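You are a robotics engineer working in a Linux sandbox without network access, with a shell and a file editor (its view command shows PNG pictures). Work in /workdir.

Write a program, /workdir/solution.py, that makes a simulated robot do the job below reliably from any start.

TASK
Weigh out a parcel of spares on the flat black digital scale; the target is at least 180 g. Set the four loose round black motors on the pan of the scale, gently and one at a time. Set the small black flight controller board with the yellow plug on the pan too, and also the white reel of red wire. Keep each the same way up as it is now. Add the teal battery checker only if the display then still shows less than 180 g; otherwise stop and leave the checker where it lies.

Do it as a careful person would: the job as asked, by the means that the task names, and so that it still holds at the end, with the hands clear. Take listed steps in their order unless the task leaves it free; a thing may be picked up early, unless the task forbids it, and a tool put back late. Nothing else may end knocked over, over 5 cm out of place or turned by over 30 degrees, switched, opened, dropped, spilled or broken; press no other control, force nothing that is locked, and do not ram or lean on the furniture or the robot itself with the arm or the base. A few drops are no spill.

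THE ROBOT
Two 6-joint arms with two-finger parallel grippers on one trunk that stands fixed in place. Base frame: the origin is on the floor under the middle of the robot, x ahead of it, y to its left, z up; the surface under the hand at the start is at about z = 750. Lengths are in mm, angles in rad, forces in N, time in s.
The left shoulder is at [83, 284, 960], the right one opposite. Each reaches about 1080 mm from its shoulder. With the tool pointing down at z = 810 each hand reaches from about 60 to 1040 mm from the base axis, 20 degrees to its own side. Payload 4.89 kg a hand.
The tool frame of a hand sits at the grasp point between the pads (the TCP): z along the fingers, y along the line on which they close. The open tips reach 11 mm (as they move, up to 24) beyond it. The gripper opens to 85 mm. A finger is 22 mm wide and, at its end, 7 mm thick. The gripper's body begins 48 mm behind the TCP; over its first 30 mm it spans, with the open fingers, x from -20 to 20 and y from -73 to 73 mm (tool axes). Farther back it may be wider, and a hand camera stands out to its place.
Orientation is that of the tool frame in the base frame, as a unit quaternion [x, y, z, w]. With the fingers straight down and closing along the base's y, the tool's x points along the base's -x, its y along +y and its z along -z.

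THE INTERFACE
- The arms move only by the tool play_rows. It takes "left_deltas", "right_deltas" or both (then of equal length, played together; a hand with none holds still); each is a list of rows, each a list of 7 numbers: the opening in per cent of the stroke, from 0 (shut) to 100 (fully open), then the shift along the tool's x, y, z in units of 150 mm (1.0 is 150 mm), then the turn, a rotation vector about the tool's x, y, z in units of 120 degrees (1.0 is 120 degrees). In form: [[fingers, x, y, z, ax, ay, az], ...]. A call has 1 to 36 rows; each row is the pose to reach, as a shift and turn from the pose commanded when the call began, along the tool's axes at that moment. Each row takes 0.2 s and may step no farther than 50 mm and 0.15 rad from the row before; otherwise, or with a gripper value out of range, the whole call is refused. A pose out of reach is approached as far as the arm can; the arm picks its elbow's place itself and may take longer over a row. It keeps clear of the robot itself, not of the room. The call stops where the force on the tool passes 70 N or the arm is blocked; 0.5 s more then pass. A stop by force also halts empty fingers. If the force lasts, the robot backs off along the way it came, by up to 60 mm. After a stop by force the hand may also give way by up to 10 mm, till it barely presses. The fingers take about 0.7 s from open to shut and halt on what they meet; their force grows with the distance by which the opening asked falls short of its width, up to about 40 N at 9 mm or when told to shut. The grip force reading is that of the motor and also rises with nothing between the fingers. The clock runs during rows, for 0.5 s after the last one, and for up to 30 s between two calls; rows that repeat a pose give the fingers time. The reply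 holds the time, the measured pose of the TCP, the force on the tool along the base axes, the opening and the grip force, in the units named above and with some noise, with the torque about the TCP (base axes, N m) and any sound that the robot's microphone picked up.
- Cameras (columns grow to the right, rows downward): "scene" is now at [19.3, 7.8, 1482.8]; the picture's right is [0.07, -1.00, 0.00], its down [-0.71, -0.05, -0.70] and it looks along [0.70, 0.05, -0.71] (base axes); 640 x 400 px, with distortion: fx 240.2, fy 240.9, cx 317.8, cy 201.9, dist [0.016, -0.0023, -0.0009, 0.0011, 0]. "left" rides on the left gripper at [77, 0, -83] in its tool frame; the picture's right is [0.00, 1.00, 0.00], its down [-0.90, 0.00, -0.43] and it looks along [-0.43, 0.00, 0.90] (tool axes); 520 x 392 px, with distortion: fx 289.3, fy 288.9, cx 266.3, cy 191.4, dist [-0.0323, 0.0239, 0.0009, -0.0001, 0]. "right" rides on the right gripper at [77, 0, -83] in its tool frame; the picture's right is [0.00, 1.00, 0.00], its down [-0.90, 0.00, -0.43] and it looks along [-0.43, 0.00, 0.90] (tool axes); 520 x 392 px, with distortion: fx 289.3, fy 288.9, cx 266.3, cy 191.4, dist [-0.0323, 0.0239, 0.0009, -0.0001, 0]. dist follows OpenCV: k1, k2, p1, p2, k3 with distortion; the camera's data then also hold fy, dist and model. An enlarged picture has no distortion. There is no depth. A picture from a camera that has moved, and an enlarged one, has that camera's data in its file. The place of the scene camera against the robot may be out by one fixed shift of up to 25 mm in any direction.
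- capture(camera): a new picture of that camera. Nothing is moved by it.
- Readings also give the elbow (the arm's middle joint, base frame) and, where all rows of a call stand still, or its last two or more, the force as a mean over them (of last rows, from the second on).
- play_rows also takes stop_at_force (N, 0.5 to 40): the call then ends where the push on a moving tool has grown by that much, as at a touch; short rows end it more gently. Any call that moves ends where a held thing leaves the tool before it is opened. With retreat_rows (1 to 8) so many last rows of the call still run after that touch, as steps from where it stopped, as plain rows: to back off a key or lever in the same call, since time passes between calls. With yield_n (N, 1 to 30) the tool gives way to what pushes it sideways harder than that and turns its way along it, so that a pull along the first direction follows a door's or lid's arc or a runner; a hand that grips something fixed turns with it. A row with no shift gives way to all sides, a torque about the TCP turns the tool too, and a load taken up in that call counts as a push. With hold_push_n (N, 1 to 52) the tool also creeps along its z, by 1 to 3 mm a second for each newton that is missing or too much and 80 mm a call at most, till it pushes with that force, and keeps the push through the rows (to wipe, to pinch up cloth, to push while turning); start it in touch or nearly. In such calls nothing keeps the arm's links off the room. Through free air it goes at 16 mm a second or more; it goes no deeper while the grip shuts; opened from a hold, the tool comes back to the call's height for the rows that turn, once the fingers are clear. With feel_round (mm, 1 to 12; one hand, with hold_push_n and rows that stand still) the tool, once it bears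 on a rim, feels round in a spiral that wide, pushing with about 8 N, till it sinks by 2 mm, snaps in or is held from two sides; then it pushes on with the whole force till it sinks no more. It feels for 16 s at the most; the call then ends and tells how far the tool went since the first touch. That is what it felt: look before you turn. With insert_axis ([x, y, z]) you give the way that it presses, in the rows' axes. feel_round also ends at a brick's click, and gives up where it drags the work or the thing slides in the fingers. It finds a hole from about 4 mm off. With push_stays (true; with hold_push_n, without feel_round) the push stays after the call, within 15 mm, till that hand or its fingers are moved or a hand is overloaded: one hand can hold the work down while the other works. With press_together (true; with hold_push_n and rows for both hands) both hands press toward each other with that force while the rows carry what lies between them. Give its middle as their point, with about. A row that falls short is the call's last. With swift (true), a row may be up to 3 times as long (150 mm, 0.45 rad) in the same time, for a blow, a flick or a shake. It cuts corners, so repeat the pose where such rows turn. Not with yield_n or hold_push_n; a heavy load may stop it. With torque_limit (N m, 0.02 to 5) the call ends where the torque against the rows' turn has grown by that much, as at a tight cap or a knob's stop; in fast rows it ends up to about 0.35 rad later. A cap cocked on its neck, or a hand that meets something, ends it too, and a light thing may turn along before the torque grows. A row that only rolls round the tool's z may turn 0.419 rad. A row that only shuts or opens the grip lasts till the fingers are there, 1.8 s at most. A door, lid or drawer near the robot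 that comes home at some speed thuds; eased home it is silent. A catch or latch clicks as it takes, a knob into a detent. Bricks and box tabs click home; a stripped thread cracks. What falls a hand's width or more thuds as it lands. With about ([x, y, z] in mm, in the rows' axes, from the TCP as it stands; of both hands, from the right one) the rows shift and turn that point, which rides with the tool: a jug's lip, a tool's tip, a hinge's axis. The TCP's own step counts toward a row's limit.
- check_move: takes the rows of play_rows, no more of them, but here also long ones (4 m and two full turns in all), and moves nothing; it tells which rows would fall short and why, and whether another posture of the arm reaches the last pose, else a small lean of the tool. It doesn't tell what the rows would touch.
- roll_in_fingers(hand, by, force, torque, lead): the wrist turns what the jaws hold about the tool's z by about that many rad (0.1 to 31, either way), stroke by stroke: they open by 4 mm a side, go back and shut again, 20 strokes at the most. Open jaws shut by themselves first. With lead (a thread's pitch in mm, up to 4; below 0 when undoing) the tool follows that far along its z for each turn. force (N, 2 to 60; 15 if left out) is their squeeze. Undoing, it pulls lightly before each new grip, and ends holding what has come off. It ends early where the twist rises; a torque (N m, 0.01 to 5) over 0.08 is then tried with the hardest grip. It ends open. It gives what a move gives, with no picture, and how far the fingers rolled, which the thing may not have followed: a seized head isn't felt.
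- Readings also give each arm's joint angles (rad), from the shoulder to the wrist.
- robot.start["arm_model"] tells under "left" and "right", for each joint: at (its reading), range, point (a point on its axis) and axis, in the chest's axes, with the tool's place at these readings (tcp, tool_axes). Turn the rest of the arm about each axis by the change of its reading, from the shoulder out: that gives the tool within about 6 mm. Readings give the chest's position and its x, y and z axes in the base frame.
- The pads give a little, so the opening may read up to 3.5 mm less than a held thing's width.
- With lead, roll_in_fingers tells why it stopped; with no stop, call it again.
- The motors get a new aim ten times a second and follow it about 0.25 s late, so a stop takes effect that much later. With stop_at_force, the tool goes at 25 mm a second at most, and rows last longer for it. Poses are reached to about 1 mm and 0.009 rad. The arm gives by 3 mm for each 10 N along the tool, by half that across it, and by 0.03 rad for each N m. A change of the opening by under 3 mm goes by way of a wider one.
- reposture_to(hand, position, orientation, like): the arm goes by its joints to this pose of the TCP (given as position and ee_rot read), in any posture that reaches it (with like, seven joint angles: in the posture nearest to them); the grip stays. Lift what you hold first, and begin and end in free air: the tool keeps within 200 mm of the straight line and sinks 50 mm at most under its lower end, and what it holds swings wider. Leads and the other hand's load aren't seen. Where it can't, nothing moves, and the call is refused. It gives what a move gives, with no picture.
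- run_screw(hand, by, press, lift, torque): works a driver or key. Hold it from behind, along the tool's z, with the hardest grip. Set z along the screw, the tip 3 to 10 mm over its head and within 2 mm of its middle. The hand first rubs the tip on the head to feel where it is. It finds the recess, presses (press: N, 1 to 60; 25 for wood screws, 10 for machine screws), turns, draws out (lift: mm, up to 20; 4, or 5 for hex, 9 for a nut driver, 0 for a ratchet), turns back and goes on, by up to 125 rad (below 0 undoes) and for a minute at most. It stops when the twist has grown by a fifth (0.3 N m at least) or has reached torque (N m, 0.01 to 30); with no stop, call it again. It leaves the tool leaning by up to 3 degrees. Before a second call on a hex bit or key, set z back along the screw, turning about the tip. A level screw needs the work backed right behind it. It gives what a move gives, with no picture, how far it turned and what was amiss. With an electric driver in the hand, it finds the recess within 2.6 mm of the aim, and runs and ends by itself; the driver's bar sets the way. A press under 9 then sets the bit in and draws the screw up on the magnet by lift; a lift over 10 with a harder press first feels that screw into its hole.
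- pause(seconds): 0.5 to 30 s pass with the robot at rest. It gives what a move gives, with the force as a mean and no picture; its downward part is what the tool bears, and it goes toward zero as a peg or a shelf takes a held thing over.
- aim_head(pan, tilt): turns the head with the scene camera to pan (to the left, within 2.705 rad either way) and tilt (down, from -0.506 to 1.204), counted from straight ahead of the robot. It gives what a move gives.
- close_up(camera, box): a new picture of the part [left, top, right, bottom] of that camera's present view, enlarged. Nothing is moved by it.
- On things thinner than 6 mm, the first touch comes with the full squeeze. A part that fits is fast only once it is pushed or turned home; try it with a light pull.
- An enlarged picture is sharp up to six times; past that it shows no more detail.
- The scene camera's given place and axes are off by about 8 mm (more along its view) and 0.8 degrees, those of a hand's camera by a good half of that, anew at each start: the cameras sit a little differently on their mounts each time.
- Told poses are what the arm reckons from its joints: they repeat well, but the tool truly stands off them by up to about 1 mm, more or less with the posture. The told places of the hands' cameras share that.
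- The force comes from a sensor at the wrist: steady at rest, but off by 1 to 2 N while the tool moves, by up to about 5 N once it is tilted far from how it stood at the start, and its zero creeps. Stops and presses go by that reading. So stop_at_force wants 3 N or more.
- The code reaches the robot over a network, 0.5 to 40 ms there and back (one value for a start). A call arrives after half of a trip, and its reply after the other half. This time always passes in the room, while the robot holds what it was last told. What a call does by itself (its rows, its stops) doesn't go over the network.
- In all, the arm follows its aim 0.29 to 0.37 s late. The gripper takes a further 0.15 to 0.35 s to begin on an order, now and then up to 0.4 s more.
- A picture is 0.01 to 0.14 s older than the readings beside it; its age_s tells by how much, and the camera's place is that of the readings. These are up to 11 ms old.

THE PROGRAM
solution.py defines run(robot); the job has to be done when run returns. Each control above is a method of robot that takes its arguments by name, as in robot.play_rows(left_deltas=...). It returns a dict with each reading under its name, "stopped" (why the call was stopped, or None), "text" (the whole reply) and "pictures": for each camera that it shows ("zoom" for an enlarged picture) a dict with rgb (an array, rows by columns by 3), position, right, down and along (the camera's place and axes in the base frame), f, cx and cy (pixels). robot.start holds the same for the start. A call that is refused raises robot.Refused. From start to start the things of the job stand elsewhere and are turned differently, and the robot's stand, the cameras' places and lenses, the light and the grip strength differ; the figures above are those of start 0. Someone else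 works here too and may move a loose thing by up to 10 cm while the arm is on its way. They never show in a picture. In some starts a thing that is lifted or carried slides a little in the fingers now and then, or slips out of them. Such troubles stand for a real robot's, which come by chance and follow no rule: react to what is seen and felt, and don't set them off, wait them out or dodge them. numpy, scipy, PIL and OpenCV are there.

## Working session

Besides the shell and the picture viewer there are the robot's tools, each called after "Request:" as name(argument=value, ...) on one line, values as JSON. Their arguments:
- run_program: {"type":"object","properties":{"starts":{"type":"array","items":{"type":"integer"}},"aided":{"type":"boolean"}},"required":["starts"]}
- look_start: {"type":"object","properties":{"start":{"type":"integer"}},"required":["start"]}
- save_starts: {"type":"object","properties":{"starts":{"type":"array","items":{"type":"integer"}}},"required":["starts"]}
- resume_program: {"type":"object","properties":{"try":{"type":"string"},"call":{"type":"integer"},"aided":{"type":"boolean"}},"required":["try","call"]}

Start 0 reads:
clock: 0.0
left_position: [610.2, 377.8, 1022.1]
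left_ee_rot: [0.0, 1.0, 0.0, 0.0]
left_contact_force: [0.0, 0.0, 0.0]
left_moment: [0.0, 0.0, 0.0]
left_gripper_width: 85.2
left_grasp_force: 0.0
left_joint angles: [-0.169, 0.143, 0.0, 1.73, 1.873, 1.571, -0.169]
left_elbow: [121.0, 423.0, 1380.9]
right_position: [598.2, -199.9, 985.3]
right_ee_rot: [0.0, 1.0, -0.001, -0.001]
right_contact_force: [0.0, 0.0, 0.0]
right_moment: [0.0, 0.0, 0.0]
right_gripper_width: 85.2
right_grasp_force: 0.1
right_joint angles: [0.155, 0.243, 0.0, 1.707, 1.95, 1.573, 0.155]
right_elbow: [159.9, -397.0, 1372.8]
chest position: [0.0, 0.1, 959.9]
chest axes: [[1.0, -0.0002, 0.0], [0.0002, 1.0, 0.0], [0.0, 0.0, 1.0]]
head pan, tilt: [0.073, 0.796]
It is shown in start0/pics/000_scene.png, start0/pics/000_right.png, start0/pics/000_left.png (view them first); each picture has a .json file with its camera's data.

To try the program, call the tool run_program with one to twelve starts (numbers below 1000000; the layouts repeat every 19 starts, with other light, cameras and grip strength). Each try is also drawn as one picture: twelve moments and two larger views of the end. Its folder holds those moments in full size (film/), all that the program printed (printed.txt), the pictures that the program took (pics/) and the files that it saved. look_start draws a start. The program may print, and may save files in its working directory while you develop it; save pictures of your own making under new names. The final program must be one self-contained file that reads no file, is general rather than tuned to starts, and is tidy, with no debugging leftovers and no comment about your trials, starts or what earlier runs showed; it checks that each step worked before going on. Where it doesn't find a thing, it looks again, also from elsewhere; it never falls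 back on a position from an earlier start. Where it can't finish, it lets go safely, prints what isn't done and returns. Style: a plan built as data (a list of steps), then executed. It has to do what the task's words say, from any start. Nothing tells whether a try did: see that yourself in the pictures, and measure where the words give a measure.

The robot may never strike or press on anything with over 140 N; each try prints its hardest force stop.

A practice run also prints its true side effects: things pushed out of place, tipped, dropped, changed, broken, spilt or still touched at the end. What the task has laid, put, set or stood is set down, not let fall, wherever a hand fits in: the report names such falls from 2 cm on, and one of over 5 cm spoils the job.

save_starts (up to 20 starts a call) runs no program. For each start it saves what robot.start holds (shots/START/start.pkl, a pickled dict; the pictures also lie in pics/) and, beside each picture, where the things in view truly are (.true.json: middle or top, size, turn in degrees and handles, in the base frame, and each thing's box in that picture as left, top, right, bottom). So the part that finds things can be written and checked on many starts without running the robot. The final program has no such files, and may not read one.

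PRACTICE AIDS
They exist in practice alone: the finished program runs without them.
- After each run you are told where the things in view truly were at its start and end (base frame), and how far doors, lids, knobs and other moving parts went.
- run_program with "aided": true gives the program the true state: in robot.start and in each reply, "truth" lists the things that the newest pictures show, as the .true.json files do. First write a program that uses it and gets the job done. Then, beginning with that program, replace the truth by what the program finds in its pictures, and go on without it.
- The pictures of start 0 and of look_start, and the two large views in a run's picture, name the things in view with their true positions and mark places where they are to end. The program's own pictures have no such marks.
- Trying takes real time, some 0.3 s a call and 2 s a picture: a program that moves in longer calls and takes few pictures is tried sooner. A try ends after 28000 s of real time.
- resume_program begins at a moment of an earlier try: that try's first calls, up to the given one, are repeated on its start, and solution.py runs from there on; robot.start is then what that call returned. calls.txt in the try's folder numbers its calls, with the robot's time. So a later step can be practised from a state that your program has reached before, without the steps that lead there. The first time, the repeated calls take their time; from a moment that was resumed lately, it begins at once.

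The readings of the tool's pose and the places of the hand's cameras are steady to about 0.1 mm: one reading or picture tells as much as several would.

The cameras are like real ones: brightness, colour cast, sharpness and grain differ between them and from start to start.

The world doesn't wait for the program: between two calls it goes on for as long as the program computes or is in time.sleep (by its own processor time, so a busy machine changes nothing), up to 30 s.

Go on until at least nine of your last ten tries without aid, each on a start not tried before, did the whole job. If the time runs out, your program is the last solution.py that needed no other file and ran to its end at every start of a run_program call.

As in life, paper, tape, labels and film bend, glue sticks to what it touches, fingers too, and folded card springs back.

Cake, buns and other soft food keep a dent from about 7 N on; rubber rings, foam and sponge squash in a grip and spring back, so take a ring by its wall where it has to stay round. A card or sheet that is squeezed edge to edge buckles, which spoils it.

```bash
cd /workdir; ls -laR . | head -50; cat start0/pics/*.json; nproc; python3 -c "import cv2, numpy, scipy; print(cv2.__version__, numpy.__version__, scipy.__version__)"; pip list 2>/dev/null
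```

```text
.:
total 16
drwxr-xr-x  4 agent agent 4096 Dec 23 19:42 .
drwxr-xr-x 22 root  root  4096 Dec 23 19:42 ..
drwxr-xr-x  2 agent agent 4096 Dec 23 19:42 pics
drwxr-xr-x  3 agent agent 4096 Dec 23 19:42 start0

./pics:
total 8
drwxr-xr-x 2 agent agent 4096 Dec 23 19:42 .
drwxr-xr-x 4 agent agent 4096 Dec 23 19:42 ..

./start0:
total 12
drwxr-xr-x 3 agent agent 4096 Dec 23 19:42 .
drwxr-xr-x 4 agent agent 4096 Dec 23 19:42 ..
drwxr-xr-x 2 agent agent 4096 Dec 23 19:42 pics

./start0/pics:
total 1008
drwxr-xr-x 2 agent agent   4096 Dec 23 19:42 .
drwxr-xr-x 3 agent agent   4096 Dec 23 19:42 ..
-rw-r--r-- 1 agent agent    270 Jan  1  1970 000_left.json
-rw-r--r-- 1 agent agent 236241 Jan  1  1970 000_left.png
-rw-r--r-- 1 agent agent    275 Jan  1  1970 000_right.json
-rw-r--r-- 1 agent agent 371857 Jan  1  1970 000_right.png
-rw-r--r-- 1 agent agent    271 Jan  1  1970 000_scene.json
-rw-r--r-- 1 agent agent 398917 Jan  1  1970 000_scene.png
{"position": [533.4, 377.9, 1104.9], "right": [-0.0004, 1.0, 0.0007], "down": [0.903, 0.0001, 0.4296], "along": [0.4296, 0.0008, -0.903], "f": 289.3, "cx": 266.3, "cy": 191.4, "fy": 288.9, "dist": [-0.0323, 0.0239, 0.0009, -0.0001, 0], "model": "radial", "age_s": 0.056}{"position": [520.4, -200.1, 1068.4], "right": [-0.0005, 1.0, -0.0007], "down": [0.9034, 0.0007, 0.4288], "along": [0.4288, -0.0004, -0.9034], "f": 289.3, "cx": 266.3, "cy": 191.4, "fy": 288.9, "dist": [-0.0323, 0.0239, 0.0009, -0.0001, 0], "model": "radial", "age_s": 0.037}{"position": [19.3, 7.8, 1482.8], "right": [0.0738, -0.9973, 0.0], "down": [-0.7125, -0.0527, -0.6997], "along": [0.6978, 0.0516, -0.7144], "f": 240.2, "cx": 317.8, "cy": 201.9, "fy": 240.9, "dist": [0.016, -0.0023, -0.0009, 0.0011, 0], "model": "radial", "age_s": 0.057}2
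4.12.0 2.3.5 1.16.1
```

View /workdir/start0/pics/000_scene.png

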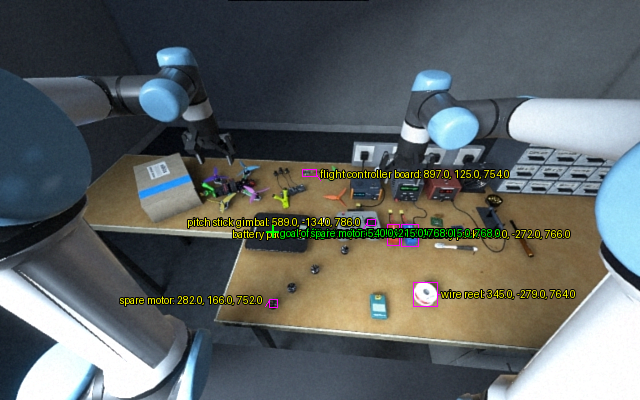

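View /workdir/start0/pics/000_right.png

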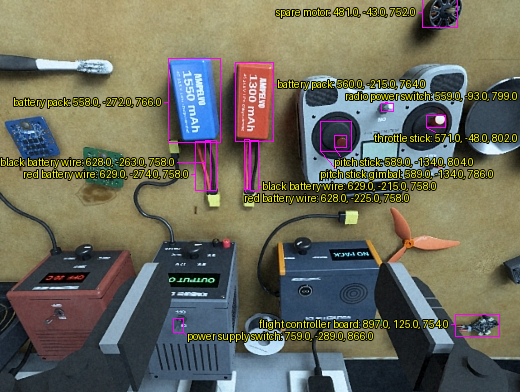

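View /workdir/start0/pics/000_left.png

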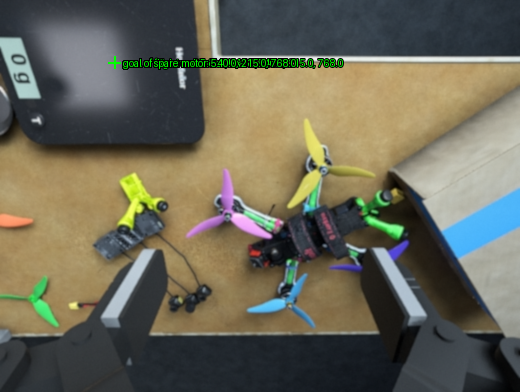

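Request:
save_starts(starts=[0,1,2,3,4,5,6,7,8,9,10,11,12,13,14,15,16,17,18])

```text
shots/0: start.pkl, pics/000_scene.true.json, pics/000_right.true.json, pics/000_left.true.json
shots/1: start.pkl, pics/000_scene.true.json, pics/000_right.true.json, pics/000_left.true.json
shots/2: start.pkl, pics/000_scene.true.json, pics/000_right.true.json, pics/000_left.true.json
shots/3: start.pkl, pics/000_scene.true.json, pics/000_right.true.json, pics/000_left.true.json
shots/4: start.pkl, pics/000_scene.true.json, pics/000_right.true.json, pics/000_left.true.json
shots/5: start.pkl, pics/000_scene.true.json, pics/000_right.true.json, pics/000_left.true.json
shots/6: start.pkl, pics/000_scene.true.json, pics/000_right.true.json, pics/000_left.true.json
shots/7: start.pkl, pics/000_scene.true.json, pics/000_right.true.json, pics/000_left.true.json
shots/8: start.pkl, pics/000_scene.true.json, pics/000_right.true.json, pics/000_left.true.json
shots/9: start.pkl, pics/000_scene.true.json, pics/000_right.true.json, pics/000_left.true.json
shots/10: start.pkl, pics/000_scene.true.json, pics/000_right.true.json, pics/000_left.true.json
shots/11: start.pkl, pics/000_scene.true.json, pics/000_right.true.json, pics/000_left.true.json
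shots/12: start.pkl, pics/000_scene.true.json, pics/000_right.true.json, pics/000_left.true.json
shots/13: start.pkl, pics/000_scene.true.json, pics/000_right.true.json, pics/000_left.true.json
shots/14: start.pkl, pics/000_scene.true.json, pics/000_right.true.json, pics/000_left.true.json
shots/15: start.pkl, pics/000_scene.true.json, pics/000_right.true.json, pics/000_left.true.json
shots/16: start.pkl, pics/000_scene.true.json, pics/000_right.true.json, pics/000_left.true.json
shots/17: start.pkl, pics/000_scene.true.json, pics/000_right.true.json, pics/000_left.true.json
shots/18: start.pkl, pics/000_scene.true.json, pics/000_right.true.json, pics/000_left.true.json
```

```bash
cd /workdir; ls shots/0 shots/0/pics; python3 -c "
import json,pickle
d=json.load(open('shots/0/pics/000_scene.true.json'))
print(type(d))
for t in (d if isinstance(d,list) else d.items()): print(t)
s=pickle.load(open('shots/0/start.pkl','rb'))
for k,v in s.items():
    if k=='pictures':
        for c,p in v.items(): print(c,{a:(b if a!='rgb' else b.shape) for a,b in p.items()})
    else: print(k,':',v)
"
```

```text
shots/0:
pics
start.pkl

shots/0/pics:
000_left.json
000_left.png
000_left.true.json
000_right.json
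000_right.png
000_right.true.json
000_scene.json
000_scene.png
000_scene.true.json
<class 'dict'>
('time_s', 0.0)
('things', [{'name': 'wire reel', 'centre': [345.0, -279.0, 764.0], 'size': [60.0, 58.0, 28.0], 'yaw': -63.0, 'tilt': 0, 'foot_top_z': [750.0, 778.0], 'box': [413, 282, 437, 306]}, {'name': 'digital scale pan', 'top': [540.0, 215.0, 768.0], 'size': [146.0, 140.0], 'yaw': 0.0}, {'name': 'flight controller board', 'centre': [897.0, 125.0, 754.0], 'size': [54.0, 48.0, 8.0], 'yaw': 59.0, 'tilt': 0, 'foot_top_z': [750.0, 758.0], 'box': [302, 169, 316, 176]}, {'name': 'spare motor', 'centre': [481.0, -43.0, 752.0], 'size': [25.0, 25.0, 3.0], 'yaw': 162.0, 'tilt': 0, 'foot_top_z': [750.0, 753.0]}, {'name': 'spare motor', 'centre': [282.0, 166.0, 752.0], 'size': [25.0, 25.0, 3.0], 'yaw': -128.0, 'tilt': 0, 'foot_top_z': [750.0, 753.0], 'box': [269, 299, 277, 307]}, {'name': 'pitch stick', 'centre': [589.0, -134.0, 804.0], 'handles': [[589.0, -134.0, 806.0]], 'moves': 'turns', 'axis': [-0.1, 0.99, 0.0], 'pivot': [589.0, -134.0, 783.0], 'now': 0.0, 'shut_open': [-25.0, 25.0]}, {'name': 'pitch stick gimbal', 'centre': [589.0, -134.0, 786.0], 'moves': 'turns', 'axis': [0.99, 0.1, 0.0], 'pivot': [589.0, -134.0, 783.0], 'now': -0.0, 'shut_open': [-22.0, 22.0], 'box': [367, 219, 375, 225]}, {'name': 'radio power switch', 'centre': [559.0, -93.0, 799.0], 'handles': [[558.0, -93.0, 802.0]], 'moves': 'turns', 'axis': [-0.1, 0.99, 0.0], 'pivot': [562.0, -93.0, 789.0], 'now': -18.0, 'shut_open': [-18.0, 18.0]}, {'name': 'power supply switch', 'centre': [759.0, -289.0, 866.0], 'handles': [[758.0, -289.0, 869.0]], 'moves': 'turns', 'axis': [0.02, 1.0, 0.0], 'pivot': [762.0, -289.0, 856.0], 'now': -18.0, 'shut_open': [-18.0, 18.0]}, {'name': 'battery pack', 'centre': [560.0, -215.0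, 764.0], 'size': [72.0, 34.0, 28.0], 'yaw': -4.0, 'tilt': 0, 'foot_top_z': [750.0, 778.0], 'box': [387, 224, 399, 245]}, {'name': 'black battery wire', 'centre': [629.0, -215.0, 758.0], 'corners': [[662.0, -219.0, 754.0], [596.0, -213.0, 766.0], [596.0, -213.0, 766.0], [662.0, -219.0, 754.0]], 'top_z': 766.0}, {'name': 'red battery wire', 'centre': [628.0, -225.0, 758.0], 'corners': [[661.0, -226.0, 754.0], [596.0, -223.0, 766.0], [596.0, -223.0, 766.0], [661.0, -226.0, 754.0]], 'top_z': 766.0}, {'name': 'battery pack', 'centre': [558.0, -272.0, 766.0], 'size': [76.0, 35.0, 32.0], 'yaw': 3.0, 'tilt': 0, 'foot_top_z': [750.0, 782.0], 'box': [401, 224, 418, 246]}, {'name': 'black battery wire', 'centre': [628.0, -263.0, 758.0], 'corners': [[662.0, -263.0, 754.0], [662.0, -263.0, 754.0], [596.0, -265.0, 766.0], [596.0, -265.0, 766.0]], 'top_z': 766.0}, {'name': 'throttle stick', 'centre': [571.0, -48.0, 802.0], 'handles': [[570.0, -48.0, 804.0]], 'moves': 'turns', 'axis': [-0.1, 0.99, 0.0], 'pivot': [579.0, -47.0, 783.0], 'now': -25.0, 'shut_open': [-25.0, 25.0]}, {'name': 'red battery wire', 'centre': [629.0, -274.0, 758.0], 'corners': [[662.0, -270.0, 754.0], [662.0, -270.0, 754.0], [596.0, -275.0, 766.0], [596.0, -275.0, 766.0]], 'top_z': 766.0}])
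stopped : None
text : clock: 0.0
left_position: [610.2, 377.8, 1022.1]
left_ee_rot: [0.0, 1.0, 0.0, 0.0]
left_contact_force: [0.0, 0.0, 0.0]
left_moment: [0.0, 0.0, 0.0]
left_gripper_width: 85.2
left_grasp_force: 0.0
left_joint angles: [-0.169, 0.143, 0.0, 1.73, 1.873, 1.571, -0.169]
left_elbow: [121.0, 423.0, 1380.9]
right_position: [598.2, -199.9, 985.3]
right_ee_rot: [0.0, 1.0, -0.001, -0.001]
right_contact_force: [0.0, 0.0, 0.0]
right_moment: [0.0, 0.0, 0.0]
right_gripper_width: 85.2
right_grasp_force: 0.1
right_joint angles: [0.155, 0.243, 0.0, 1.707, 1.95, 1.573, 0.155]
right_elbow: [159.9, -397.0, 1372.8]
chest position: [0.0, 0.1, 959.9]
chest axes: [[1.0, -0.0002, 0.0], [0.0002, 1.0, 0.0], [0.0, 0.0, 1.0]]
head pan, tilt: [0.073, 0.796]
clock : 0.0
left_position : [610.2, 377.8, 1022.1]
left_ee_rot : [0.0, 1.0, 0.0, 0.0]
left_contact_force : [0.0, 0.0, 0.0]
left_moment : [0.0, 0.0, 0.0]
left_gripper_width : 85.2
left_grasp_force : 0.0
left_joint angles : [-0.169, 0.143, 0.0, 1.73, 1.873, 1.571, -0.169]
left_elbow : [121.0, 423.0, 1380.9]
right_position : [598.2, -199.9, 985.3]
right_ee_rot : [0.0, 1.0, -0.001, -0.001]
right_contact_force : [0.0, 0.0, 0.0]
right_moment : [0.0, 0.0, 0.0]
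right_gripper_width : 85.2
right_grasp_force : 0.1
right_joint angles : [0.155, 0.243, 0.0, 1.707, 1.95, 1.573, 0.155]
right_elbow : [159.9, -397.0, 1372.8]
chest position : [0.0, 0.1, 959.9]
chest axes : [[1.0, -0.0002, 0.0], [0.0002, 1.0, 0.0], [0.0, 0.0, 1.0]]
head pan, tilt : [0.073, 0.796]
scene {'position': array([  19.3,    7.8, 1482.8]), 'right': array([ 0.0738, -0.9973,  0.    ]), 'down': array([-0.7125, -0.0527, -0.6997]), 'along': array([ 0.6978,  0.0516, -0.7144]), 'f': 240.2, 'cx': 317.8, 'cy': 201.9, 'fy': 240.9, 'dist': array([ 0.016 , -0.0023, -0.0009,  0.0011,  0.    ]), 'model': 'radial', 'age_s': 0.057, 'rgb': (400, 640, 3)}
right {'position': array([ 520.4, -200.1, 1068.4]), 'right': array([-5.e-04,  1.e+00, -7.e-04]), 'down': array([9.034e-01, 7.000e-04, 4.288e-01]), 'along': array([ 4.288e-01, -4.000e-04, -9.034e-01]), 'f': 289.3, 'cx': 266.3, 'cy': 191.4, 'fy': 288.9, 'dist': array([-0.0323,  0.0239,  0.0009, -0.0001,  0.    ]), 'model': 'radial', 'age_s': 0.037, 'rgb': (392, 520, 3)}
left {'position': array([ 533.4,  377.9, 1104.9]), 'right': array([-4.e-04,  1.e+00,  7.e-04]), 'down': array([9.030e-01, 1.000e-04, 4.296e-01]), 'along': array([ 4.296e-01,  8.000e-04, -9.030e-01]), 'f': 289.3, 'cx': 266.3, 'cy': 191.4, 'fy': 288.9, 'dist': array([-0.0323,  0.0239,  0.0009, -0.0001,  0.    ]), 'model': 'radial', 'age_s': 0.056, 'rgb': (392, 520, 3)}
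arm_model : {'left': {'at': [-0.16895, 0.14329, 0.0, 1.72945, 1.87291, 1.5708, -0.16895], 'range': [[-2.96706, 2.96706], [-1.65806, 1.95477], [0.0, 0.0], [0.03491, 2.86234], [-1.15192, 4.76475], [-2.96706, 2.96706], [-3.05433, 3.05433]], 'point': [[60.0, 420.0, 0.0], [83.2, 284.0, 0.0], [83.2, 284.0, 0.0], [121.0, 423.3, 420.6], [489.9, 486.2, 304.1], [511.3, 361.0, 304.1], [609.9, 377.9, 204.1]], 'axis': [[0.0, 0.0, -1.0], [-0.1682, 0.9858, 0.0], [0.0, 0.0, 0.0], [-0.1682, 0.9858, 0.0], [0.1682, -0.9858, 0.0], [0.9858, 0.1682, 0.0001], [-0.0001, 0.0, 1.0]], 'slides': [False, False, False, False, False, False, False], 'tcp': [609.9, 377.9, 62.0], 'tool_axes': [[-1.0, 0.0, -0.0001], [0.0, 1.0, 0.0], [0.0001, 0.0, -1.0]]}, 'right': {'at': [0.15586, 0.24225, 0.0, 1.7078, 1.94901, 1.57184, 0.15551], 'range': [[-2.96706, 2.96706], [-1.65806, 1.95477], [0.0, 0.0], [0.03491, 2.86234], [-1.15192, 4.76475], [-2.96706, 2.96706], [-3.05433, 3.05433]], 'point': [[60.0, -420.0, 0.0], [38.6, -283.7, 0.0], [38.6, -283.7, 0.0], [159.7, -397.3, 412.6], [519.4, -340.8, 267.4], [499.7, -215.3, 267.4], [598.4, -199.9, 167.3]], 'axis': [[0.0, 0.0, 1.0], [-0.1552, 0.9879, 0.0], [0.0, 0.0, 0.0], [-0.1552, 0.9879, 0.0], [0.1552, -0.9879, 0.0], [-0.9879, -0.1552, 0.0011], [-0.0009, -0.0012, -1.0]], 'slides': [False, False, False, False, False, False, False], 'tcp': [598.3, -200.1, 25.3], 'tool_axes': [[-1.0, -0.0003, 0.0009], [-0.0003, 1.0, -0.0012], [-0.0009, -0.0012, -1.0]]}}
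```

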